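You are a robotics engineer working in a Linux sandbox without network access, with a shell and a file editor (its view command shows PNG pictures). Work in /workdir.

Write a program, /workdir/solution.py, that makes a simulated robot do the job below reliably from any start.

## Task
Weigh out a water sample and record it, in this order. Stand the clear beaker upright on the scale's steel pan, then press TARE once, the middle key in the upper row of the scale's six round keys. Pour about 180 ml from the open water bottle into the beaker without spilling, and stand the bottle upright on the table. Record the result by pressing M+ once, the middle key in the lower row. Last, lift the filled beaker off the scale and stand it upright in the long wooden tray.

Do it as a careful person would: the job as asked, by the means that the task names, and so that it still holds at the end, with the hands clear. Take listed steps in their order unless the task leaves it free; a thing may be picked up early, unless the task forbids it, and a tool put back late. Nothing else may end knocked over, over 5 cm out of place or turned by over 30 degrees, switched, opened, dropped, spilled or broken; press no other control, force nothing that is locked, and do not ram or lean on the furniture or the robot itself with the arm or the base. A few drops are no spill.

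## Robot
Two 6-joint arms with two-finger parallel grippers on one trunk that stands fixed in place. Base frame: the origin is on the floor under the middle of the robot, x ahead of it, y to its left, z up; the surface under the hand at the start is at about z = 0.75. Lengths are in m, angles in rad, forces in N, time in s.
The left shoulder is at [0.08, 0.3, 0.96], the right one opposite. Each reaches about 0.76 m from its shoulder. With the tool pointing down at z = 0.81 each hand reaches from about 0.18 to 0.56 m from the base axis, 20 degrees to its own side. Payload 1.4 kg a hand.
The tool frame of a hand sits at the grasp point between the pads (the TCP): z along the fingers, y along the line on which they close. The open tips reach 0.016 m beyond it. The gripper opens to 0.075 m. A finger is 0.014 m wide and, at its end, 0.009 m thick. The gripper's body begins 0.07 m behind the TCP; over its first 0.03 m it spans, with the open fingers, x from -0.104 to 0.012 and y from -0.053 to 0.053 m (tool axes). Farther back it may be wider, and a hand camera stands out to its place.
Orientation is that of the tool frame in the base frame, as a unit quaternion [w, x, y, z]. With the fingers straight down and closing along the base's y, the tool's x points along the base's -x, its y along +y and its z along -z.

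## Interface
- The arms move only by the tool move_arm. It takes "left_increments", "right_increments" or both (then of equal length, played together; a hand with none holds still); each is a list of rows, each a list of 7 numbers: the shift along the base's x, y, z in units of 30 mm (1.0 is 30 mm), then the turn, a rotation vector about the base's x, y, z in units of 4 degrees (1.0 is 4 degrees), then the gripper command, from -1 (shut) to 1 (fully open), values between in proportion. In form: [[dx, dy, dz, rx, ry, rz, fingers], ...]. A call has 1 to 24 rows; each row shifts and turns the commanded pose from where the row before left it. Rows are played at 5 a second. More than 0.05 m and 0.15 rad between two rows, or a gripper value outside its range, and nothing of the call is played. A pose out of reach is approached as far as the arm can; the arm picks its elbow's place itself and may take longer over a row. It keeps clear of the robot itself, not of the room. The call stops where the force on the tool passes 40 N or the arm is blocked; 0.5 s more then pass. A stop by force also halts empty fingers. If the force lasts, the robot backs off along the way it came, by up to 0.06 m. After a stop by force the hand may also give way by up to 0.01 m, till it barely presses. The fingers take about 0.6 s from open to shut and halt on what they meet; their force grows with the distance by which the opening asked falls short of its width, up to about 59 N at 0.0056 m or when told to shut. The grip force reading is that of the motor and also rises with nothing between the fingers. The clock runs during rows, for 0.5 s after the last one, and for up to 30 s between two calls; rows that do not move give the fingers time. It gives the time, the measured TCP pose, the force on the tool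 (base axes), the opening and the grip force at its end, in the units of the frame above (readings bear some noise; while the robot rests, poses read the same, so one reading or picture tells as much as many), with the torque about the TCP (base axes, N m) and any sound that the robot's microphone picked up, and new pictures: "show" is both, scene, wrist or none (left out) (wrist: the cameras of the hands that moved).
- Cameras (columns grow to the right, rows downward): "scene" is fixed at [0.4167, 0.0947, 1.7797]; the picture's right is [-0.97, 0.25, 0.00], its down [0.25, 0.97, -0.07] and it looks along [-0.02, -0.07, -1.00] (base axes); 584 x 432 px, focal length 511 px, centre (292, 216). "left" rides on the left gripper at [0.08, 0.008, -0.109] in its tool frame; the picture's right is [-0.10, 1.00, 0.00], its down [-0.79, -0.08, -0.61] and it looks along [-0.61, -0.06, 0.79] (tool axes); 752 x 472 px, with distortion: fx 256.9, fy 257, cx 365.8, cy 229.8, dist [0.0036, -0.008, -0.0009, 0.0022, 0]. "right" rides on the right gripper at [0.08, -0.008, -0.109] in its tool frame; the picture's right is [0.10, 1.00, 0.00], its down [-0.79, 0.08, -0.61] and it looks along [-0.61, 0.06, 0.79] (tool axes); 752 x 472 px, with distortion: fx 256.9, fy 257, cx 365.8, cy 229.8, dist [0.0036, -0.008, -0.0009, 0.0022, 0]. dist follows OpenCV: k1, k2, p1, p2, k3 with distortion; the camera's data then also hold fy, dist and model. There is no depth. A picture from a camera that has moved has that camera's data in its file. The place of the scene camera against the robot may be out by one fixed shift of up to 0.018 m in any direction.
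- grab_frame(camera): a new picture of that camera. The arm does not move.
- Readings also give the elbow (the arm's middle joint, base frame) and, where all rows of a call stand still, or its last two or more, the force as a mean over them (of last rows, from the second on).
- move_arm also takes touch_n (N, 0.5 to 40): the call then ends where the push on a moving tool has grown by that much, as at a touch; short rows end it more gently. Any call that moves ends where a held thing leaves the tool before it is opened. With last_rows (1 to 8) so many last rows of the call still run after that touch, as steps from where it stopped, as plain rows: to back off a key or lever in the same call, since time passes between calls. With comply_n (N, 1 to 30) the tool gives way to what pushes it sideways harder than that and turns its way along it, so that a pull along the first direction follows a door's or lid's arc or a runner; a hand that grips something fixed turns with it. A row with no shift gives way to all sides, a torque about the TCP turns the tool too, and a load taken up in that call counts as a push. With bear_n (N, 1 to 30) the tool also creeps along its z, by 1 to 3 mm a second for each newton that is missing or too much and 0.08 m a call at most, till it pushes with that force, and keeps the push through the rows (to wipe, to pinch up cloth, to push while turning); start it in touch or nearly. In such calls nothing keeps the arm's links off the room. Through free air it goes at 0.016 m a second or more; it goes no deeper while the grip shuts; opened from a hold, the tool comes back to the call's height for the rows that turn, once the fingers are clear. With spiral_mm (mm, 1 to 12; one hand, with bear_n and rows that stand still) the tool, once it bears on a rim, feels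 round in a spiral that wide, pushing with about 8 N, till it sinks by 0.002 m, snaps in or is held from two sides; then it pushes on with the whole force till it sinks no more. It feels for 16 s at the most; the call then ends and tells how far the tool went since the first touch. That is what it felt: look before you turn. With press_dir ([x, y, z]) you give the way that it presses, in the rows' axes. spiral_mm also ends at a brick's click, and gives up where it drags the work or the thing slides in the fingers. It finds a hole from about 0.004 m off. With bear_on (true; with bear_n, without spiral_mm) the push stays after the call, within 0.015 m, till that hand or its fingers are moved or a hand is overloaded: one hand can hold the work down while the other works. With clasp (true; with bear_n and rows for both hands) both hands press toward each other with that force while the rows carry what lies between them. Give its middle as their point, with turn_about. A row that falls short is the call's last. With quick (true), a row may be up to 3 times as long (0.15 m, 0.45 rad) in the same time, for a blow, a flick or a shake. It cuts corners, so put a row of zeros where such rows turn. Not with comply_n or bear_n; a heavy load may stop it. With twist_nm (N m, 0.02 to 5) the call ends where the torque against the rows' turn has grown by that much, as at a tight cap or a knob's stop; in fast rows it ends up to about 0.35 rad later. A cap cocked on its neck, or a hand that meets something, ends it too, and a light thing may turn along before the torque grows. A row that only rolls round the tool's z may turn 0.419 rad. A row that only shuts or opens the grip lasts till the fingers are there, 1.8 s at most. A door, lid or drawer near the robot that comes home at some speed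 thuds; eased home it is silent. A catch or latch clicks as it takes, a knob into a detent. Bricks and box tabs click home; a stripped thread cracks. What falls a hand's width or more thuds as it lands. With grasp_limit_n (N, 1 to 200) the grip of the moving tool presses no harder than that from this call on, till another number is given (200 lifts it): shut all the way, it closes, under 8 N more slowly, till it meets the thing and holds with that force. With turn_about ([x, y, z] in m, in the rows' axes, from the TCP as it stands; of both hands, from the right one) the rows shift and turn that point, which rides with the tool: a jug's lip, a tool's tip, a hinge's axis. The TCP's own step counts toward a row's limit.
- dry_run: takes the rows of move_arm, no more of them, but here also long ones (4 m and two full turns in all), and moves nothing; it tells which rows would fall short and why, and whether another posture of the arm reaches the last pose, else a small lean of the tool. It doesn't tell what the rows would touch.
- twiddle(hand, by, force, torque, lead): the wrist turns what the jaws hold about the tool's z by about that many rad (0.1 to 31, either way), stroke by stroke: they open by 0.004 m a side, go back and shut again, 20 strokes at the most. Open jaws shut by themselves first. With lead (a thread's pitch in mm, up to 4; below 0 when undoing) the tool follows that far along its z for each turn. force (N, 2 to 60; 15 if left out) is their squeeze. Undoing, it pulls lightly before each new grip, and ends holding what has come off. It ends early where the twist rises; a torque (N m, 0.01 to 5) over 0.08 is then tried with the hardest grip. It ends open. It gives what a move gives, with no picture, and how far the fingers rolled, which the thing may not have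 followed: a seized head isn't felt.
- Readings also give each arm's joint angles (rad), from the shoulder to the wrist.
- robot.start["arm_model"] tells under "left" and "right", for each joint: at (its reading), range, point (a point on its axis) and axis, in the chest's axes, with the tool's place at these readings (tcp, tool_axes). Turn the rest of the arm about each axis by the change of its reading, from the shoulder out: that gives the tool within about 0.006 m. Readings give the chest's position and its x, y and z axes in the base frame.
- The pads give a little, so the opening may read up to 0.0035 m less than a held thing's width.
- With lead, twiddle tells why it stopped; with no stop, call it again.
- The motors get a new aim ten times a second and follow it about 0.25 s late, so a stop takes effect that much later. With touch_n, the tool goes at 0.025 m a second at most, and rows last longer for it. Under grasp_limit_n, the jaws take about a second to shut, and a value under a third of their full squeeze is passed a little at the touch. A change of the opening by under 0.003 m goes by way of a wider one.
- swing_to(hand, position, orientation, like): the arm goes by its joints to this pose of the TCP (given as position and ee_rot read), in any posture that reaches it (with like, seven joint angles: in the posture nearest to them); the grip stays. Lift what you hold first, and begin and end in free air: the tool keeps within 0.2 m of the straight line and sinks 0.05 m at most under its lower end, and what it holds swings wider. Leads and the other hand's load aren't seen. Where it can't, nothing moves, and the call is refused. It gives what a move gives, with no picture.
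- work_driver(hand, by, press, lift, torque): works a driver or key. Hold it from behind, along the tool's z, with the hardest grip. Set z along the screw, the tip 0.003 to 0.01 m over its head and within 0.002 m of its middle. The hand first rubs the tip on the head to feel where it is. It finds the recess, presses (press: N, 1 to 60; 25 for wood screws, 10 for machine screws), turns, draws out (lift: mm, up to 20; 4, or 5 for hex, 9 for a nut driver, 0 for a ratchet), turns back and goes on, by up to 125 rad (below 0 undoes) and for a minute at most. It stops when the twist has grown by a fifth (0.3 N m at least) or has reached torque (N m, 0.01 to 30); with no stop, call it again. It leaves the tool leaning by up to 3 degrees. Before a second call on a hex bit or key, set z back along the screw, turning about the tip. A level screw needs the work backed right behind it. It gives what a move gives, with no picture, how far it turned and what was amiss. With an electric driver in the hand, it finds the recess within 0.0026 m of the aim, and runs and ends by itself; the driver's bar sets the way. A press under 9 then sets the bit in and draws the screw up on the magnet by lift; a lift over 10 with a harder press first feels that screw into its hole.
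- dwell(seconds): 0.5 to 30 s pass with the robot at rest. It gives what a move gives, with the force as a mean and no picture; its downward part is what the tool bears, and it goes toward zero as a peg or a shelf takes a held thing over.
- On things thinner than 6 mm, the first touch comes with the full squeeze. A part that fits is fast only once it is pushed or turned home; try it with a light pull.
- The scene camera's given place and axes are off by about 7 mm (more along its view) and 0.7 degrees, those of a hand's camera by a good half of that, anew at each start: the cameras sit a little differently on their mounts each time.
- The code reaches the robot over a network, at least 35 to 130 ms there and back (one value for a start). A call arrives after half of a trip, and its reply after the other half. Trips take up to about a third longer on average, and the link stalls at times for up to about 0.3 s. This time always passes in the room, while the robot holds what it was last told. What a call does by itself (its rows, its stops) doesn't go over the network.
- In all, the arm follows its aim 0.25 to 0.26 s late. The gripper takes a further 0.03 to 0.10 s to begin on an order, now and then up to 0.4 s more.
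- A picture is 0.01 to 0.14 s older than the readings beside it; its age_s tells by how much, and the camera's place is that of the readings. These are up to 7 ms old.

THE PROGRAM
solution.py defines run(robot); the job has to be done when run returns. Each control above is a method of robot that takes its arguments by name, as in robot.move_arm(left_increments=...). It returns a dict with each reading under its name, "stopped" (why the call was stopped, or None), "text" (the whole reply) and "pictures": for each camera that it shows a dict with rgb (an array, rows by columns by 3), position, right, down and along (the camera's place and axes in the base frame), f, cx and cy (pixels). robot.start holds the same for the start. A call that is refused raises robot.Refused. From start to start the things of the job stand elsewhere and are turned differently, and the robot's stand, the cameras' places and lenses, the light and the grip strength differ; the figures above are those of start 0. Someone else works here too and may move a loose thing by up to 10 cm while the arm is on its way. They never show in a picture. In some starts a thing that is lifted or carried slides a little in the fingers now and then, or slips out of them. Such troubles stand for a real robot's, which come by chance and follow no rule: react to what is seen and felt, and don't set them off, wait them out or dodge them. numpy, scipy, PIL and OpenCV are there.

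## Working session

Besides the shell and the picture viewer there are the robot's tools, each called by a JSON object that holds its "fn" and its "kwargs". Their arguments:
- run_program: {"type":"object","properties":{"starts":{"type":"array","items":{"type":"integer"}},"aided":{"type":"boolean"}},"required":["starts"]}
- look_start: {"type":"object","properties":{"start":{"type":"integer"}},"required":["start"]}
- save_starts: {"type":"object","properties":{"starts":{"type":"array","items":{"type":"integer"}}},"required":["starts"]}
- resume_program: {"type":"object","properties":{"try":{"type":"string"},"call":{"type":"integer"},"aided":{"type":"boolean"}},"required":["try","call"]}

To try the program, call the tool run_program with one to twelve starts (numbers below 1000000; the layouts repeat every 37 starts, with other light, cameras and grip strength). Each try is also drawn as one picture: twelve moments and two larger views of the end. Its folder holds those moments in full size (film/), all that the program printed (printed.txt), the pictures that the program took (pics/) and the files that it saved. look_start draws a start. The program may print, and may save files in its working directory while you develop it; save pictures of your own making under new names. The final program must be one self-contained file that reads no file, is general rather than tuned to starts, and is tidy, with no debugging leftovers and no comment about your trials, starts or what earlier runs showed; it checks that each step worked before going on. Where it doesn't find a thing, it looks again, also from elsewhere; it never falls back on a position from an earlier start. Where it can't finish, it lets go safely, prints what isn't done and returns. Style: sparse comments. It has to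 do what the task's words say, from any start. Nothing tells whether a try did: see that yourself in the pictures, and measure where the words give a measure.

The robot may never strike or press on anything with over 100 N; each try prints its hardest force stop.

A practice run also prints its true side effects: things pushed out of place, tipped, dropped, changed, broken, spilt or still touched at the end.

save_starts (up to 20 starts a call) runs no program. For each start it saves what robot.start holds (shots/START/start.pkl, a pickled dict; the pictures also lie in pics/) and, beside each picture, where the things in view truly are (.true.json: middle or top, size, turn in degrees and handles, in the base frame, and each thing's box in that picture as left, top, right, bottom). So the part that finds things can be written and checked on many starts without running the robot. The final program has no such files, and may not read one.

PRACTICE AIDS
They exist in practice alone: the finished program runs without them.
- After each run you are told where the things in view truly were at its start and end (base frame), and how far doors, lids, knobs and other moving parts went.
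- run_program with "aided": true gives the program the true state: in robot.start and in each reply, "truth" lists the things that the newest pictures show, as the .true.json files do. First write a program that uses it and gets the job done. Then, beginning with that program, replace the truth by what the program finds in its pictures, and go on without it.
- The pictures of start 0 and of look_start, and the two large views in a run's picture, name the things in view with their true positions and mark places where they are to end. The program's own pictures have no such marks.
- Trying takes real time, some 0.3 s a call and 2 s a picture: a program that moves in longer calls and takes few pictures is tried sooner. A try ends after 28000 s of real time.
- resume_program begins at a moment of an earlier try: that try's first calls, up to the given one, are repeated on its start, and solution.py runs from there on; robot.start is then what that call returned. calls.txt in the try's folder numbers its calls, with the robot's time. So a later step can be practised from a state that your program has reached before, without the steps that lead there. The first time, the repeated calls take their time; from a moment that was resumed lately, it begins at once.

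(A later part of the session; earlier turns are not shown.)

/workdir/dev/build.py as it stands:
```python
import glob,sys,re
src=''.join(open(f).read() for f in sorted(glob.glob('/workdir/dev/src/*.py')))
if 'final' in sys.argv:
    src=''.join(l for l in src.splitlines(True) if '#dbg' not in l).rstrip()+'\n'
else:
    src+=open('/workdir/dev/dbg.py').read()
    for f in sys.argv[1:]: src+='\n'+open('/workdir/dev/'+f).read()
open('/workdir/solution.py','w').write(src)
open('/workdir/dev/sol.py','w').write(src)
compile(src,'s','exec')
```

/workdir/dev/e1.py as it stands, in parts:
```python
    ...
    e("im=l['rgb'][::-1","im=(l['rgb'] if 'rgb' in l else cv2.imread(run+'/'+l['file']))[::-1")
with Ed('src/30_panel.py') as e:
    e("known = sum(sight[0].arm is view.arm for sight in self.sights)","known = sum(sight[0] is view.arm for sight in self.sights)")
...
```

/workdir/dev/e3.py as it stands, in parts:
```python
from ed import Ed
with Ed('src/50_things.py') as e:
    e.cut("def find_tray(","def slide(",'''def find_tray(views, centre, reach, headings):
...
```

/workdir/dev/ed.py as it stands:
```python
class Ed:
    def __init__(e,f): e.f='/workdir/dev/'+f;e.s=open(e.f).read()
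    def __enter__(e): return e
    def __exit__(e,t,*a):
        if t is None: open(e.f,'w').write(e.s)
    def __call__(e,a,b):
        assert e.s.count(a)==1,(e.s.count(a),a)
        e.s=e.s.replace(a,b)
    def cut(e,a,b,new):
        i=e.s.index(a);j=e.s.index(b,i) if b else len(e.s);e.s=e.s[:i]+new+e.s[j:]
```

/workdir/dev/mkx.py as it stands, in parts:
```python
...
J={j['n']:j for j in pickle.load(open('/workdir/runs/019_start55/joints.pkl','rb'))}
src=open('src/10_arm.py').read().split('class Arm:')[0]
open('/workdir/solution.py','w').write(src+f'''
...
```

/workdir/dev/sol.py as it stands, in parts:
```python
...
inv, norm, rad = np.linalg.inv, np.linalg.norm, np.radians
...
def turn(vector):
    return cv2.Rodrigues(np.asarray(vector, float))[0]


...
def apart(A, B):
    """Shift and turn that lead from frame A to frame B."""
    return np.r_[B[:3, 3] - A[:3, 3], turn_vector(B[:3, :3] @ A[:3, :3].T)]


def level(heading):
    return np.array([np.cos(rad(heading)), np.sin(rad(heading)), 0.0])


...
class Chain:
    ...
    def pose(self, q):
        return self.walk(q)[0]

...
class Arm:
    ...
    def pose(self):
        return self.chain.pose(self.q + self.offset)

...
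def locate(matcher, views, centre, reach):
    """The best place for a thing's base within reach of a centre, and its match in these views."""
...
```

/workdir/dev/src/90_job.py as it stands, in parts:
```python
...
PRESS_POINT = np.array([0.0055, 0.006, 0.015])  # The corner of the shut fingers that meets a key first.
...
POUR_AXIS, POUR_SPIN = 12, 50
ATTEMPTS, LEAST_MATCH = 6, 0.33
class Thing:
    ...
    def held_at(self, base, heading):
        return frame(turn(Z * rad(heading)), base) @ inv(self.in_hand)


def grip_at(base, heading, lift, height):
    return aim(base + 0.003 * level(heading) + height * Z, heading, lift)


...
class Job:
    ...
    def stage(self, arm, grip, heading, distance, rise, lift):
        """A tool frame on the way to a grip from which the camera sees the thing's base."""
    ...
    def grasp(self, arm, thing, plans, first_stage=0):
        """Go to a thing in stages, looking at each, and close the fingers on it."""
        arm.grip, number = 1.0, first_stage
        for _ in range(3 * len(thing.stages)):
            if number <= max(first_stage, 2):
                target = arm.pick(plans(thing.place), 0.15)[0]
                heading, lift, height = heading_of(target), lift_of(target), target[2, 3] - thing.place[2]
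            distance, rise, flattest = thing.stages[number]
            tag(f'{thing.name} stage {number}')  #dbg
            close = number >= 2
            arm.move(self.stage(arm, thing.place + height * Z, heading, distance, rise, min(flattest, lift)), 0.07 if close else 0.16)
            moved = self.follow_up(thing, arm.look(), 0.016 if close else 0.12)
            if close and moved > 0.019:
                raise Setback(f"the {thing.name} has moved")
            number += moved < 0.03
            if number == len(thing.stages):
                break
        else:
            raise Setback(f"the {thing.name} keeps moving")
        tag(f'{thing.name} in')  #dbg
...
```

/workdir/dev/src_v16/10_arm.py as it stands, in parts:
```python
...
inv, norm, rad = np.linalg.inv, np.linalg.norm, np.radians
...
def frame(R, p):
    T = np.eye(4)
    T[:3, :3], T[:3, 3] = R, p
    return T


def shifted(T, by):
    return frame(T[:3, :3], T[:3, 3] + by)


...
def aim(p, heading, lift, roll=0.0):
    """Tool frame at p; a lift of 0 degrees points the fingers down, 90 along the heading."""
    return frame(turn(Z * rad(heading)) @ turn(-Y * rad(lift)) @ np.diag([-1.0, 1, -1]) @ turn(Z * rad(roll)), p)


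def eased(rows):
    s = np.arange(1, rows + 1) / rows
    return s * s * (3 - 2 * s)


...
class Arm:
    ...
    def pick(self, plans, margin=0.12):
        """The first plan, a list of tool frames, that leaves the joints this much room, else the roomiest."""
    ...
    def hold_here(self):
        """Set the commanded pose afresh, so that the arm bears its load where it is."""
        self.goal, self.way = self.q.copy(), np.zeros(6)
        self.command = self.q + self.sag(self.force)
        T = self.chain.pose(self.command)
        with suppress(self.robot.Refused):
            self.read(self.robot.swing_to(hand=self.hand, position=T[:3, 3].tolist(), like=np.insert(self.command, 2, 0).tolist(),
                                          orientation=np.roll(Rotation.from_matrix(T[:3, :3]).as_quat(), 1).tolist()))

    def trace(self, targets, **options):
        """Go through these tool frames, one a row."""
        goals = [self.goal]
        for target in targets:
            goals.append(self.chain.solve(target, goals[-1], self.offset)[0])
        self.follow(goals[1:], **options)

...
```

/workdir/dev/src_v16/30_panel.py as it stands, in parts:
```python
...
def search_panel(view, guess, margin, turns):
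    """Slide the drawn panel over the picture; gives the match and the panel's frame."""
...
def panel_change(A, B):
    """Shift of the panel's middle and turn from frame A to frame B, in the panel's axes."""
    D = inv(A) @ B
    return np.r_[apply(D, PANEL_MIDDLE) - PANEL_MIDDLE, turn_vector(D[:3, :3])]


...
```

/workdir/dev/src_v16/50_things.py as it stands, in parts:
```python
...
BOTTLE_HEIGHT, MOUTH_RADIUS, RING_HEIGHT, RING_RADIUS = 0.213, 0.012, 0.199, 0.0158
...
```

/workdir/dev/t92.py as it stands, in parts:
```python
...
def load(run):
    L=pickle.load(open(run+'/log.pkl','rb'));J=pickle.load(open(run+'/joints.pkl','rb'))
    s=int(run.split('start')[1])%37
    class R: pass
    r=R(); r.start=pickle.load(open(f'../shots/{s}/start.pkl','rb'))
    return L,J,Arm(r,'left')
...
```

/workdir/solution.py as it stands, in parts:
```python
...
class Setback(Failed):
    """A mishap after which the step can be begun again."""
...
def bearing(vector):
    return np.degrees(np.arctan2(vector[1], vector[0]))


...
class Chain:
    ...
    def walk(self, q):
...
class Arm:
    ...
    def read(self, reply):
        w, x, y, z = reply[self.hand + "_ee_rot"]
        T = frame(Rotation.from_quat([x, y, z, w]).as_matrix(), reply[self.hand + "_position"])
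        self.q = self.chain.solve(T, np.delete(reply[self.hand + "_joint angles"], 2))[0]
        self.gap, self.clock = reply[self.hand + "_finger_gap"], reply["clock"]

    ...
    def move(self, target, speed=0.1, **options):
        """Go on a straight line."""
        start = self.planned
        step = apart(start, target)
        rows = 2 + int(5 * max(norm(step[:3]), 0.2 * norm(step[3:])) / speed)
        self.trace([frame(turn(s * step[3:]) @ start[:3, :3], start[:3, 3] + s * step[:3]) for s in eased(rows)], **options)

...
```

```bash
cd /workdir/dev; cat > t95.py <<'E'
from t92 import *
np.set_printoptions(precision=2,suppress=True,linewidth=200)
rows=[]
for run in sorted(glob.glob('../runs/02[2-7]*')):
    try: L,J,arm=load(run)
    except Exception: continue
    bl={int(l[1:].split()[0]) for l in open(run+'/out.txt') if 'blocked' in l and 'SETBACK' not in l}
    prev=None
    for j in J:
        if j['hand']!='left': continue
        if norm(j['force'])>3 or j['n'] in bl:
            d=apart(arm.chain.pose(j['q']),arm.chain.pose(j['command']))
            p=apart(arm.chain.pose(j['goal']),arm.chain.pose(j['command']))
            rows.append((j['n'] in bl,run[8:],j['n'],j['tag'],j['rows'],norm(d[:3])*1000,np.degrees(norm(d[3:])),np.degrees(np.abs(j['command']-j['q'])).max(),norm(p[:3])*1000,np.degrees(norm(p[3:])),np.degrees(j['command']-j['goal']),np.degrees(j['goal']-prev['goal']) if prev else 0))
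        prev=j
f=lambda r:print(r[0],r[1],r[2],r[3],r[4],'act %.0fmm %.1f° j%.1f | plan %.0fmm %.1f°'%r[5:10],r[10],r[11].round())
for r in rows:
    if r[0]: f(r)
ok=[r for r in rows if not r[0]]
for k in (5,6,7):
    print('top',k)
    for r in sorted(ok,key=lambda r:-r[k])[:7]: f(r)
E
python t95.py
```

```text
True 024_start55 55 withdraw 7 act 159mm 14.8° j58.3 | plan 3mm 0.5° [ 0.2   0.6  -0.45  0.3   0.35 -0.25] [  3. -20. -39.  96.  17. -26.]
True 024_start57 54 withdraw 7 act 160mm 16.4° j64.5 | plan 3mm 0.5° [ 0.2   0.6  -0.45  0.3   0.35 -0.25] [  2. -18. -39.  93.  16. -24.]
True 024_start57 60 withdraw 7 act 124mm 13.9° j19.0 | plan 5mm 0.9° [ 0.2  -0.51 -0.45  0.3   0.35 -0.25] [  0. -13. -29.  57.  11. -13.]
True 024_start58 54 withdraw 7 act 149mm 11.3° j46.1 | plan 3mm 0.5° [ 0.2   0.6  -0.45  0.3   0.35 -0.25] [  3. -18. -39.  95.  16. -25.]
True 024_start58 60 withdraw 6 act 97mm 15.7° j9.6 | plan 6mm 1.0° [-0.2  -0.6  -0.45  0.3   0.35 -0.25] [ -1. -12. -21.  39.   8. -10.]
True 024_start58 66 withdraw 4 act 66mm 14.7° j11.2 | plan 3mm 0.3° [-0.2  -0.6   0.45  0.3  -0.35 -0.25] [ -7. -14.   4.   2.  -3.  -9.]
True 024_start58 72 withdraw 4 act 70mm 16.2° j19.6 | plan 3mm 0.3° [-0.2  -0.6   0.45  0.3  -0.35 -0.25] [-11.  -8.   5.   2.  -4. -16.]
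True 024_start59 54 withdraw 7 act 159mm 16.2° j54.6 | plan 3mm 0.5° [ 0.2   0.6  -0.45  0.3   0.35 -0.25] [  2. -14. -42.  93.  18. -27.]
True 024_start59 60 withdraw 7 act 113mm 15.2° j16.5 | plan 6mm 1.0° [ 0.2  -0.6  -0.45  0.3   0.35 -0.25] [  1. -12. -23.  45.  13. -14.]
True 024_start59 66 withdraw 5 act 80mm 16.7° j9.3 | plan 5mm 1.0° [-0.2  -0.6  -0.45  0.3   0.35 -0.25] [ -3. -13.  -2.   8.   5.  -8.]
True 024_start59 72 withdraw 4 act 66mm 17.0° j12.1 | plan 3mm 0.1° [-0.2  -0.6   0.45  0.3  -0.07 -0.25] [ -7. -12.   4.   0.   0. -10.]
True 024_start60 54 withdraw 7 act 142mm 15.9° j55.1 | plan 3mm 0.5° [ 0.2   0.6  -0.45  0.3   0.35 -0.25] [  2. -14. -41.  91.  15. -24.]
True 024_start60 60 withdraw 6 act 91mm 10.9° j13.1 | plan 6mm 1.0° [ 0.2  -0.6  -0.45  0.3   0.35 -0.25] [  1. -10. -24.  47.  11. -14.]
True 024_start61 55 withdraw 7 act 169mm 17.5° j49.3 | plan 3mm 0.5° [ 0.2   0.6  -0.45  0.3   0.35 -0.25] [  3. -20. -40.  98.  17. -27.]
True 024_start61 61 withdraw 7 act 112mm 17.5° j16.0 | plan 5mm 1.0° [ 0.2  -0.6  -0.45  0.3   0.35 -0.25] [  1. -18. -21.  41.  13. -13.]
True 024_start61 67 withdraw 5 act 87mm 20.5° j11.9 | plan 4mm 1.0° [-0.2  -0.6  -0.45  0.3   0.35 -0.25] [ -5. -15.  -5.  12.   4. -10.]
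True 024_start61 73 withdraw 7 act 67mm 25.0° j12.6 | plan 3mm 1.0° [ 0.2  -0.6  -0.45  0.3   0.35 -0.16] [  2. -15.  -3.   1.  15.   0.]
True 024_start62 53 withdraw 7 act 154mm 15.5° j55.7 | plan 3mm 0.5° [ 0.2   0.6  -0.45  0.3   0.35 -0.25] [  3. -19. -40.  96.  17. -26.]
True 024_start62 59 withdraw 6 act 121mm 17.1° j18.8 | plan 5mm 1.0° [ 0.2  -0.6  -0.45  0.3   0.35 -0.25] [  1. -13. -24.  48.  13. -14.]
True 024_start62 65 withdraw 5 act 92mm 19.7° j12.8 | plan 4mm 1.0° [-0.2  -0.6  -0.45  0.3   0.35 -0.25] [ -4. -15.  -6.  14.   5.  -9.]
True 024_start62 71 withdraw 5 act 76mm 22.4° j15.7 | plan 4mm 1.0° [-0.2  -0.6  -0.45  0.3   0.24 -0.25] [ -8. -13.  -1.   6.   1. -12.]
True 024_start64 54 withdraw 7 act 156mm 17.3° j60.9 | plan 3mm 0.5° [ 0.2   0.6  -0.45  0.3   0.35 -0.25] [  2. -14. -41.  90.  14. -23.]
True 024_start64 60 withdraw 7 act 120mm 12.6° j21.6 | plan 6mm 1.0° [ 0.2  -0.6  -0.45  0.3   0.35 -0.25] [  1. -12. -26.  53.  12. -15.]
True 025_start55 132 bottle lift 10 act 88mm 14.7° j8.8 | plan 56mm 8.8° [-0.08 -2.26 -1.83 -4.7   0.29 -0.11] [  0. -19.  -6.  26.   0.  -0.]
True 025_start55 166 bottle lift 10 act 92mm 14.9° j8.5 | plan 56mm 8.8° [ 0.1  -2.27 -1.83 -4.7   0.02  0.17] [ -0. -19.  -5.  24.  -0.  -0.]
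True 027_start65 118 bottle lift 9 act 88mm 14.9° j9.3 | plan 56mm 9.0° [ 0.03 -2.25 -1.83 -4.99  0.11  0.23] [  0. -15.  -9.  24.   0.  -0.]
top 5
False 027_start68 117 bottle lift 7 act 64mm 8.9° j4.0 | plan 60mm 8.8° [ 0.2  -2.47 -1.72 -4.72 -0.    0.24] [ 0. -4. -1.  4.  0.  0.]
False 027_start68 119 bottle lift 9 act 63mm 8.8° j4.0 | plan 60mm 9.0° [ 0.2  -2.47 -1.83 -4.72 -0.    0.24] [  0. -11. -10.  20.   0.  -0.]
False 027_start52 116 bottle lift 9 act 62mm 8.9° j4.4 | plan 59mm 8.8° [-0.2  -2.46 -1.82 -4.6   0.03  0.29] [ -0. -11. -10.  21.  -0.  -0.]
False 025_start64 119 bottle lift 10 act 62mm 9.4° j5.2 | plan 60mm 8.9° [ 0.14 -2.44 -1.84 -4.7  -0.16  0.23] [ -0. -15.  -5.  20.  -0.  -0.]
False 026_start67 114 bottle lift 9 act 61mm 8.9° j4.7 | plan 61mm 9.1° [ 0.2  -2.44 -1.84 -4.86  0.21  0.17] [  0. -12.  -9.  21.   0.  -0.]
False 026_start67 112 bottle lift 7 act 61mm 8.7° j4.3 | plan 60mm 9.0° [ 0.2  -2.44 -1.71 -4.86  0.21  0.17] [-0. -4. -1.  4.  0.  0.]
False 025_start59 118 bottle lift 10 act 59mm 8.7° j4.0 | plan 57mm 8.9° [-0.2  -2.33 -1.79 -4.7  -0.59 -0.16] [ -0. -16.  -5.  22.  -1.  -0.]
top 6
False 025_start64 119 bottle lift 10 act 62mm 9.4° j5.2 | plan 60mm 8.9° [ 0.14 -2.44 -1.84 -4.7  -0.16  0.23] [ -0. -15.  -5.  20.  -0.  -0.]
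False 025_start55 210 bottle lift 10 act 58mm 9.0° j4.7 | plan 56mm 8.8° [ 0.02 -2.28 -1.83 -4.7  -0.09  0.18] [  0. -19.  -5.  24.   0.   0.]
False 026_start67 114 bottle lift 9 act 61mm 8.9° j4.7 | plan 61mm 9.1° [ 0.2  -2.44 -1.84 -4.86  0.21  0.17] [  0. -12.  -9.  21.   0.  -0.]
False 027_start52 116 bottle lift 9 act 62mm 8.9° j4.4 | plan 59mm 8.8° [-0.2  -2.46 -1.82 -4.6   0.03  0.29] [ -0. -11. -10.  21.  -0.  -0.]
False 026_start69 119 bottle lift 9 act 58mm 8.9° j4.5 | plan 56mm 8.8° [ 0.2  -2.27 -1.81 -4.82 -0.28  0.31] [  0. -14.  -9.  23.   0.  -0.]
False 027_start65 150 bottle lift 6 act 57mm 8.9° j4.7 | plan 56mm 8.9° [ 0.04 -2.27 -1.65 -4.99 -0.22  0.19] [-0. -4. -1.  5. -0. -0.]
False 027_start68 117 bottle lift 7 act 64mm 8.9° j4.0 | plan 60mm 8.8° [ 0.2  -2.47 -1.72 -4.72 -0.    0.24] [ 0. -4. -1.  4.  0.  0.]
top 7
False 025_start55 169 bottle down 11 act 40mm 7.6° j5.4 | plan 38mm 6.9° [ 0.16 -1.08 -1.1  -4.7   0.3  -0.16] [  0.  18.   4. -29.   0.  -0.]
False 025_start64 119 bottle lift 10 act 62mm 9.4° j5.2 | plan 60mm 8.9° [ 0.14 -2.44 -1.84 -4.7  -0.16  0.23] [ -0. -15.  -5.  20.  -0.  -0.]
False 027_start63 120 bottle lift 9 act 51mm 8.6° j5.1 | plan 53mm 8.6° [-0.2  -2.14 -1.78 -4.73 -0.04  0.23] [  0. -17. -10.  26.   0.  -0.]
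False 027_start63 44 bottle down 14 act 34mm 6.5° j5.1 | plan 34mm 6.3° [-0.15 -0.93 -0.67 -4.7   0.15  0.21] [  0.  15.  11. -26.   0.   0.]
False 027_start52 43 bottle down 14 act 34mm 6.4° j5.0 | plan 39mm 6.7° [-0.12 -1.26 -0.78 -4.7  -0.    0.29] [  0.  10.  12. -22.   0.   0.]
False 026_start65 143 bottle lift 7 act 55mm 8.7° j5.0 | plan 55mm 8.8° [ 0.03 -2.25 -1.64 -4.99  0.11  0.22] [-0. -4. -1.  5.  0.  0.]
False 025_start62 43 bottle down 13 act 34mm 6.5° j5.0 | plan 33mm 6.1° [-0.2  -0.94 -0.63 -4.61 -0.24  0.15] [ -0.  14.  11. -25.  -0.  -0.]
```

```bash
cd /workdir/dev; cat > lv.py <<'E'
import sol,pickle,numpy as np,glob,cv2
from sol import *
class LV(View):
    pose=tool=None
    def __init__(s,run,l):
        s.rgb=cv2.imread(run+'/'+l['file']).astype(np.float32);s.pose,s.tool,s.gap=l['pose'],l['tool'],l['gap'];s.focal,s.centre,s.distortion=l['focal'],l['centre'],l['distortion'];s.l=l
    def true(s,name,half=0):
        st,t=s.l['state'],s.l['truth']
        return st[24:27]+turn(Z*st[27])@(np.array(t[name]['centre'])-t['tare key']['centre']+[0,-.0009,.0011])-half*Z
def views(pattern,f):
    for run in sorted(glob.glob('../runs/'+pattern+'*')):
        try: L=pickle.load(open(run+'/log.pkl','rb'))
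        except Exception: continue
        for l in L:
            if 'tare key' in l['truth'] and f(l): yield run[8:],LV(run,l)
E
cat > t96.py <<'E'
from lv import *
from multiprocessing import Pool
def work(a):
    name,v=a;rng=np.random.default_rng(v.l['n'])
    b=v.true('lab beaker',.0475);out=[locate(beaker_match,[v],b,(.016,.016))[1]]
    for d in (.04,.06,.09):
        c=b+d*level(rng.uniform(0,360));p,m=locate(beaker_match,[v],c,(.016,.016))
        out.append(m if norm(p-b)>.012 else 0)
    return name,v.l['n'],v.l['tag'],b[2]>.8,out
V=list(views('02[5-7]',lambda l:l['tag'] in('beaker stage 2','beaker stage 3')))
R=Pool(2).map(work,V)
for pan in (False,True):
    A=np.array([r[4] for r in R if r[3]==pan])
    print('pan',pan,len(A),'true',np.sort(A[:,0])[:10].round(2))
    for k in (1,2,3): print('  false',k,np.sort(A[:,k])[::-1][:10].round(2),np.median(A[:,k]).round(2))
E
time OMP_NUM_THREADS=1 python t96.py
```

```text
pan False 38 true [0.48 0.49 0.51 0.51 0.52 0.53 0.53 0.53 0.53 0.53]
  false 1 [0.49 0.43 0.42 0.37 0.35 0.33 0.31 0.29 0.29 0.29] 0.0
  false 2 [0.46 0.45 0.42 0.4  0.4  0.38 0.38 0.38 0.37 0.35] 0.2
  false 3 [0.41 0.36 0.35 0.34 0.34 0.34 0.33 0.33 0.3  0.26] 0.2
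pan True 38 true [0.31 0.32 0.32 0.34 0.38 0.38 0.39 0.39 0.4  0.4 ]
  false 1 [0.48 0.45 0.41 0.38 0.35 0.32 0.31 0.28 0.25 0.25] 0.0
  false 2 [0.42 0.39 0.34 0.34 0.32 0.3  0.29 0.28 0.26 0.25] 0.19
  false 3 [0.39 0.36 0.33 0.3  0.26 0.26 0.24 0.24 0.22 0.22] 0.17
real	1m6.497s
user	1m57.406s
sys	0m6.673s
```

```bash
cd /workdir/dev; cat > t97.py <<'E'
import pickle,glob,numpy as np
for run in sorted(glob.glob('../runs/0*')):
    try: L=pickle.load(open(run+'/log.pkl','rb'))
    except Exception: continue
    for a,b in zip(L,L[1:]):
        if 'truth' not in a: break
        for n in a['truth']:
            d=np.linalg.norm(np.subtract(b['truth'][n]['centre'],a['truth'][n]['centre']))
            if d>.02 and not (n in('lab beaker','water bottle') and any(k in b['tag'] for k in('lift','down','withdraw','tilt','pour','let go','check pan'))):
                c=np.array(a['truth'][n]['centre'])
                print(run[8:],n,a['n'],a['tag'],'->',b['n'],b['tag'],b['hand'],'moved %.3f'%d,'dist %.2f %.2f'%(np.linalg.norm(a['tool'][:3,3]-c),np.linalg.norm(b['tool'][:3,3]-c)),b['truth'][n]['centre'])
E
python t97.py
```

```text
Traceback (most recent call last):
  File "/workdir/dev/t97.py", line 8, in <module>
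    d=np.linalg.norm(np.subtract(b['truth'][n]['centre'],a['truth'][n]['centre']))
                                 ~~~~~~~~~~~~~^^^^^^^^^^
KeyError: 'centre'
```

```bash
cd /workdir/dev; sed -i "s/        for n in a\['truth'\]:/        for n in [n for n in a['truth'] if 'centre' in a['truth'][n] and 'centre' in b['truth'][n] and n!='nut']:/" t97.py; python t97.py | cut -c1-170 | head -60
```

```text
015_start15 water bottle 43 bottle lift -> 50 bottle stage 3 left moved 0.137 dist 0.02 0.15 [0.671, 0.428, 0.856]
015_start2 water bottle 42 bottle lift -> 49 bottle stage 3 left moved 0.135 dist 0.03 0.15 [0.664, 0.379, 0.856]
015_start26 water bottle 42 bottle lift -> 49 bottle stage 3 left moved 0.141 dist 0.02 0.16 [0.573, 0.379, 0.856]
015_start35 water bottle 43 bottle lift -> 50 bottle stage 3 left moved 0.141 dist 0.02 0.15 [0.62, 0.376, 0.856]
015_start5 water bottle 42 bottle lift -> 49 bottle stage 3 left moved 0.141 dist 0.03 0.16 [0.614, 0.431, 0.856]
015_start5 lab beaker 58 beaker stage 0 -> 60 beaker stage 1 right moved 0.065 dist 0.21 0.11 [0.498, 0.008, 0.797]
015_start7 water bottle 42 bottle lift -> 49 bottle stage 3 left moved 0.143 dist 0.02 0.17 [0.616, 0.38, 0.856]
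017_start45 water bottle 42 bottle lift -> 49 bottle stage 3 left moved 0.143 dist 0.02 0.16 [0.614, 0.377, 0.856]
017_start48 water bottle 41 bottle lift -> 48 bottle stage 3 left moved 0.140 dist 0.02 0.16 [0.613, 0.429, 0.856]
017_start53 water bottle 43 bottle lift -> 50 bottle stage 3 left moved 0.139 dist 0.02 0.16 [0.623, 0.372, 0.856]
018_start45 water bottle 42 bottle lift -> 49 bottle stage 3 left moved 0.144 dist 0.02 0.16 [0.615, 0.377, 0.856]
018_start50 water bottle 42 bottle lift -> 49 bottle stage 3 left moved 0.140 dist 0.02 0.16 [0.564, 0.376, 0.856]
019_start45 water bottle 42 bottle lift -> 49 bottle stage 3 left moved 0.144 dist 0.02 0.16 [0.613, 0.376, 0.856]
019_start45 lab beaker 57 beaker stage 0 -> 59 beaker stage 1 right moved 0.058 dist 0.21 0.11 [0.468, -0.052, 0.797]
019_start47 water bottle 42 bottle lift -> 49 bottle stage 3 left moved 0.139 dist 0.03 0.16 [0.66, 0.377, 0.856]
019_start48 water bottle 41 bottle lift -> 48 bottle stage 3 left moved 0.140 dist 0.02 0.16 [0.614, 0.427, 0.856]
019_start49 water bottle 41 bottle lift -> 48 bottle stage 3 left moved 0.138 dist 0.02 0.16 [0.621, 0.378, 0.856]
019_start51 water bottle 41 bottle lift -> 48 bottle stage 3 left moved 0.139 dist 0.02 0.16 [0.621, 0.428, 0.856]
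019_start53 water bottle 42 bottle lift -> 49 bottle stage 3 left moved 0.141 dist 0.02 0.16 [0.62, 0.375, 0.856]
019_start54 water bottle 42 bottle lift -> 49 bottle stage 3 left moved 0.137 dist 0.02 0.15 [0.561, 0.377, 0.856]
024_start55 water bottle 43 bottle lift -> 50 bottle stage 3 left moved 0.147 dist 0.02 0.16 [0.583, 0.36, 0.858]
024_start57 water bottle 42 bottle lift -> 49 bottle stage 3 left moved 0.148 dist 0.02 0.16 [0.583, 0.359, 0.857]
024_start58 water bottle 42 bottle lift -> 49 bottle stage 3 left moved 0.146 dist 0.01 0.15 [0.581, 0.362, 0.857]
024_start59 water bottle 42 bottle lift -> 49 bottle stage 3 left moved 0.137 dist 0.03 0.15 [0.596, 0.403, 0.859]
024_start60 water bottle 42 bottle lift -> 49 bottle stage 3 left moved 0.139 dist 0.01 0.15 [0.641, 0.357, 0.859]
024_start61 water bottle 43 bottle lift -> 50 bottle stage 3 left moved 0.138 dist 0.02 0.15 [0.548, 0.353, 0.859]
024_start62 water bottle 41 bottle lift -> 48 bottle stage 3 left moved 0.140 dist 0.04 0.14 [0.535, 0.354, 0.858]
024_start64 water bottle 42 bottle lift -> 49 bottle stage 3 left moved 0.139 dist 0.01 0.15 [0.64, 0.359, 0.859]
025_start55 water bottle 43 bottle lift -> 50 bottle stage 3 left moved 0.141 dist 0.03 0.17 [0.625, 0.375, 0.856]
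025_start55 water bottle 131 bottle lift -> 146 bottle stage 0 left moved 0.021 dist 0.02 0.23 [0.628, 0.381, 0.856]
025_start58 water bottle 42 bottle lift -> 49 bottle stage 3 left moved 0.142 dist 0.02 0.17 [0.614, 0.379, 0.856]
025_start59 water bottle 42 bottle lift -> 49 bottle stage 3 left moved 0.137 dist 0.02 0.15 [0.62, 0.423, 0.856]
025_start61 water bottle 42 bottle lift -> 49 bottle stage 3 left moved 0.140 dist 0.02 0.16 [0.569, 0.378, 0.856]
025_start62 water bottle 42 bottle lift -> 49 bottle stage 3 left moved 0.137 dist 0.04 0.15 [0.562, 0.38, 0.856]
025_start64 water bottle 42 bottle lift -> 49 bottle stage 3 left moved 0.141 dist 0.01 0.16 [0.666, 0.378, 0.856]
026_start55 water bottle 43 bottle lift -> 50 bottle stage 3 left moved 0.143 dist 0.03 0.17 [0.623, 0.374, 0.856]
026_start65 water bottle 69 bottle lift -> 76 bottle stage 3 left moved 0.130 dist 0.02 0.16 [0.615, 0.376, 0.856]
026_start66 water bottle 42 bottle lift -> 49 bottle stage 3 left moved 0.136 dist 0.01 0.16 [0.623, 0.379, 0.856]
026_start67 water bottle 42 bottle lift -> 49 bottle stage 3 left moved 0.141 dist 0.01 0.16 [0.67, 0.378, 0.856]
026_start68 water bottle 42 bottle lift -> 49 bottle stage 3 left moved 0.140 dist 0.03 0.17 [0.675, 0.425, 0.856]
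026_start69 water bottle 42 bottle lift -> 49 bottle stage 3 left moved 0.139 dist 0.02 0.16 [0.622, 0.376, 0.856]
027_start52 water bottle 42 bottle lift -> 49 bottle stage 3 left moved 0.139 dist 0.02 0.15 [0.663, 0.431, 0.856]
027_start63 water bottle 43 bottle lift -> 50 bottle stage 3 left moved 0.141 dist 0.02 0.16 [0.571, 0.378, 0.856]
027_start65 water bottle 42 bottle lift -> 49 bottle stage 3 left moved 0.141 dist 0.02 0.17 [0.619, 0.376, 0.856]
027_start65 water bottle 117 bottle lift -> 132 bottle stage 0 left moved 0.021 dist 0.02 0.23 [0.621, 0.377, 0.856]
027_start68 water bottle 42 bottle lift -> 49 bottle stage 3 left moved 0.140 dist 0.03 0.17 [0.677, 0.424, 0.856]
027_start69 water bottle 42 bottle lift -> 49 bottle stage 3 left moved 0.137 dist 0.02 0.16 [0.623, 0.376, 0.856]
027_start71 water bottle 43 bottle lift -> 50 bottle stage 3 left moved 0.133 dist 0.02 0.15 [0.614, 0.38, 0.856]
```

```bash
cd /workdir/dev; python - <<'E'
from ed import Ed
with Ed('src/90_job.py') as e:
    e('''        if match < LEAST_MATCH:
            raise Setback(f"the {thing.name} is not where it was")
        moved, thing.place = norm(place - thing.place), place
        return moved
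''','''        moved = norm(place - thing.place)
        if match < np.interp(moved, (0.004, 0.01), (FAINT_MATCH, CLEAR_MATCH)):
            raise Setback(f"the {thing.name} is not where it was")
        thing.place = place
        return moved
''')
    e('''ATTEMPTS, LEAST_MATCH = 6, 0.33''','''ATTEMPTS = 6
CLEAR_MATCH, FAINT_MATCH = 0.33, 0.25  # A faint match counts only just where the thing is expected.''')
    e('''        arm.move(arm.held.held_at(base, bearing(base - arm.shoulder) if heading is None else heading), 0.09)
''','''        target = arm.held.held_at(base, bearing(base - arm.shoulder) if heading is None else heading)
        arm.move(target, 0.05 + 0.1 * norm(apart(arm.planned, target)[:2]))
''')
    e('max(flow, 0.1) - 0.5','max(flow, 0.1) - 0.35')
E
python build.py; python fake.py 0,15 2>&1 | tail -3; python build.py final; pip list 2>/dev/null | grep -i "flake\|lint\|vulture\|ruff\|pycode"; python - <<'E'
import ast,re,collections
src=open('/workdir/solution.py').read();t=ast.parse(src)
names=collections.Counter(re.findall(r'[A-Za-z_][A-Za-z_0-9]*',src))
defs=set()
for n in ast.walk(t):
    if isinstance(n,(ast.FunctionDef,ast.ClassDef)): defs.add(n.name)
    if isinstance(n,ast.Name) and isinstance(n.ctx,ast.Store): defs.add(n.id)
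    if isinstance(n,ast.Attribute) and isinstance(n.ctx,ast.Store): defs.add(n.attr)
    if isinstance(n,ast.arg): defs.add(n.arg)
print([d for d in defs if names[d]<2]); print(len(src.splitlines()),max(map(len,src.splitlines())),[i+1 for i,l in enumerate(src.splitlines()) if len(l)>125])
print([l.strip() for l in src.splitlines() if '#' in l])
E
python build.py
```

```text
start 0 
start 15 135 102
[]
1334 141 [221, 525, 546, 702, 961, 1079, 1159]
['# A call that ends with a joint far from its command counts as blocked, so friction is left a share of the load.', "# The scale's panel, in mm from the TARE key: u to the right, v up the slope.", "# The display, in the panel's mm: the middle of the first of its last four digits, their pitch and a digit's strokes.", "# Places in the scale's level axes, from the TARE key; those of a hand come with heading and lift.", 'PRESS_POINT = np.array([0.0055, 0.006, 0.015])  # The corner of the shut fingers that meets a key first.', 'PRESS_TURNS = outline([(70, 55, 0), (40, 70, -35), (46, 80, -40)], 6)  # From the steepest to the farthest reaching.', 'CLEAR_MATCH, FAINT_MATCH = 0.33, 0.25  # A faint match counts only just where the thing is expected.', '# Looking', '# Handling', '# The steps', '# The camera hangs below the hand, so flat grips are taken higher and only where the reach calls for them.']
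```

```bash
cd /workdir/dev; python build.py final; awk 'length>122{print FILENAME":"NR": "$0}' ../solution.py
```

```text
../solution.py:221:             self.read(self.robot.swing_to(hand=self.hand, position=T[:3, 3].tolist(), like=np.insert(self.command, 2, 0).tolist(),
../solution.py:236:         self.trace([frame(turn(s * step[3:]) @ start[:3, :3], start[:3, 3] + s * step[:3]) for s in eased(rows)], **options)
../solution.py:525:         match, T = max((search_panel(view, guess, margin, turns) for guess in guesses), key=lambda f: f[0], default=(0, None))
../solution.py:546:         rows = [white @ panel_change(self.panel, arm.chain.pose(q + arm.offset) @ arm.mount @ local) for arm, q, local, white in self.sights]
../solution.py:553:             weight = np.concatenate([np.full(len(row), (1 + row @ row / 16) ** -0.35) for row in rows[:-1]] + [np.ones(25)])
../solution.py:702:                 matches[number, step] = matcher(view, 0.35 * step * view.focal[0] / norm(view.pose[:3, 3] - centre - 0.05 * Z))
../solution.py:961:             arm.move(self.stage(arm, thing.place + height * Z, heading, distance, rise, min(flattest, lift)), 0.07 if close else 0.16)
../solution.py:1079:                     yield [grip_at(place, heading, lift, 0.088), aim(place + 0.1 * Z - 0.1 * level(heading), heading, lift - 5)]
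../solution.py:1159:         return self.right.pick(([shifted(T, gap * normal - T[:3, :3] @ PRESS_POINT) for gap in (0, 0.04)] for T in turns), 0.18)[0]
../solution.py:1194:         return frame(R @ turn(Z * rad(-POUR_SPIN)), lip - R @ [0, -MOUTH_RADIUS, BOTTLE_HEIGHT]) @ inv(self.bottle.in_hand)
```

```bash
cd /workdir/dev; python - <<'E'
from ed import Ed
with Ed('src/10_arm.py') as e:
    e('''        with suppress(self.robot.Refused):
            self.read(self.robot.swing_to(hand=self.hand, position=T[:3, 3].tolist(), like=np.insert(self.command, 2, 0).tolist(),
                                          orientation=np.roll(Rotation.from_matrix(T[:3, :3]).as_quat(), 1).tolist()))
''','''        orientation = np.roll(Rotation.from_matrix(T[:3, :3]).as_quat(), 1)
        with suppress(self.robot.Refused):
            self.read(self.robot.swing_to(hand=self.hand, position=T[:3, 3].tolist(), orientation=orientation.tolist(),
                                          like=np.insert(self.command, 2, 0).tolist()))
''')
    e('''        self.trace([frame(turn(s * step[3:]) @ start[:3, :3], start[:3, 3] + s * step[:3]) for s in eased(rows)], **options)
''','''        line = [frame(turn(s * step[3:]) @ start[:3, :3], start[:3, 3] + s * step[:3]) for s in eased(rows)]
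        self.trace(line, **options)
''')
with Ed('src/30_panel.py') as e:
    e('''        match, T = max((search_panel(view, guess, margin, turns) for guess in guesses), key=lambda f: f[0], default=(0, None))
''','''        found = [search_panel(view, guess, margin, turns) for guess in guesses]
        match, T = max(found, key=lambda f: f[0], default=(0, None))
''')
    e('''        rows = [white @ panel_change(self.panel, arm.chain.pose(q + arm.offset) @ arm.mount @ local) for arm, q, local, white in self.sights]
''','''        rows = [white @ panel_change(self.panel, arm.chain.pose(q + arm.offset) @ arm.mount @ local)
                for arm, q, local, white in self.sights]
''')
    e('''            weight = np.concatenate([np.full(len(row), (1 + row @ row / 16) ** -0.35) for row in rows[:-1]] + [np.ones(25)])
''','''            trust = [(1 + row @ row / 16) ** -0.35 for row in rows[:-1]] + [1]
            weight = np.repeat(trust, [len(row) for row in rows])
''')
with Ed('src/50_things.py') as e:
    e('''                matches[number, step] = matcher(view, 0.35 * step * view.focal[0] / norm(view.pose[:3, 3] - centre - 0.05 * Z))
''','''                distance = norm(view.pose[:3, 3] - centre - 0.05 * Z)
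                matches[number, step] = matcher(view, 0.35 * step * view.focal[0] / distance)
''')
with Ed('src/90_job.py') as e:
    e('''            close = number >= 2
            arm.move(self.stage(arm, thing.place + height * Z, heading, distance, rise, min(flattest, lift)), 0.07 if close else 0.16)
''','''            stage = self.stage(arm, thing.place + height * Z, heading, distance, rise, min(flattest, lift))
            close = number >= 2
            arm.move(stage, 0.07 if close else 0.16)
''')
    e('''                    yield [grip_at(place, heading, lift, 0.088), aim(place + 0.1 * Z - 0.1 * level(heading), heading, lift - 5)]
''','''                    before = aim(place + 0.1 * Z - 0.1 * level(heading), heading, lift - 5)
                    yield [grip_at(place, heading, lift, 0.088), before]
''')
    e('''        return self.right.pick(([shifted(T, gap * normal - T[:3, :3] @ PRESS_POINT) for gap in (0, 0.04)] for T in turns), 0.18)[0]
''','''        plans = ([shifted(T, gap * normal - T[:3, :3] @ PRESS_POINT) for gap in (0, 0.04)] for T in turns)
        return self.right.pick(plans, 0.18)[0]
''')
    e('''        return frame(R @ turn(Z * rad(-POUR_SPIN)), lip - R @ [0, -MOUTH_RADIUS, BOTTLE_HEIGHT]) @ inv(self.bottle.in_hand)
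''','''        base = lip - R @ [0, -MOUTH_RADIUS, BOTTLE_HEIGHT]
        return frame(R @ turn(Z * rad(-POUR_SPIN)), base) @ inv(self.bottle.in_hand)
''')
E
python build.py; python fake.py 0,31 2>&1 | tail -3; cp -r src src_v17; python build.py final; cp ../solution.py final_v17.py
```

```text
start 0 
start 31 135 102
```

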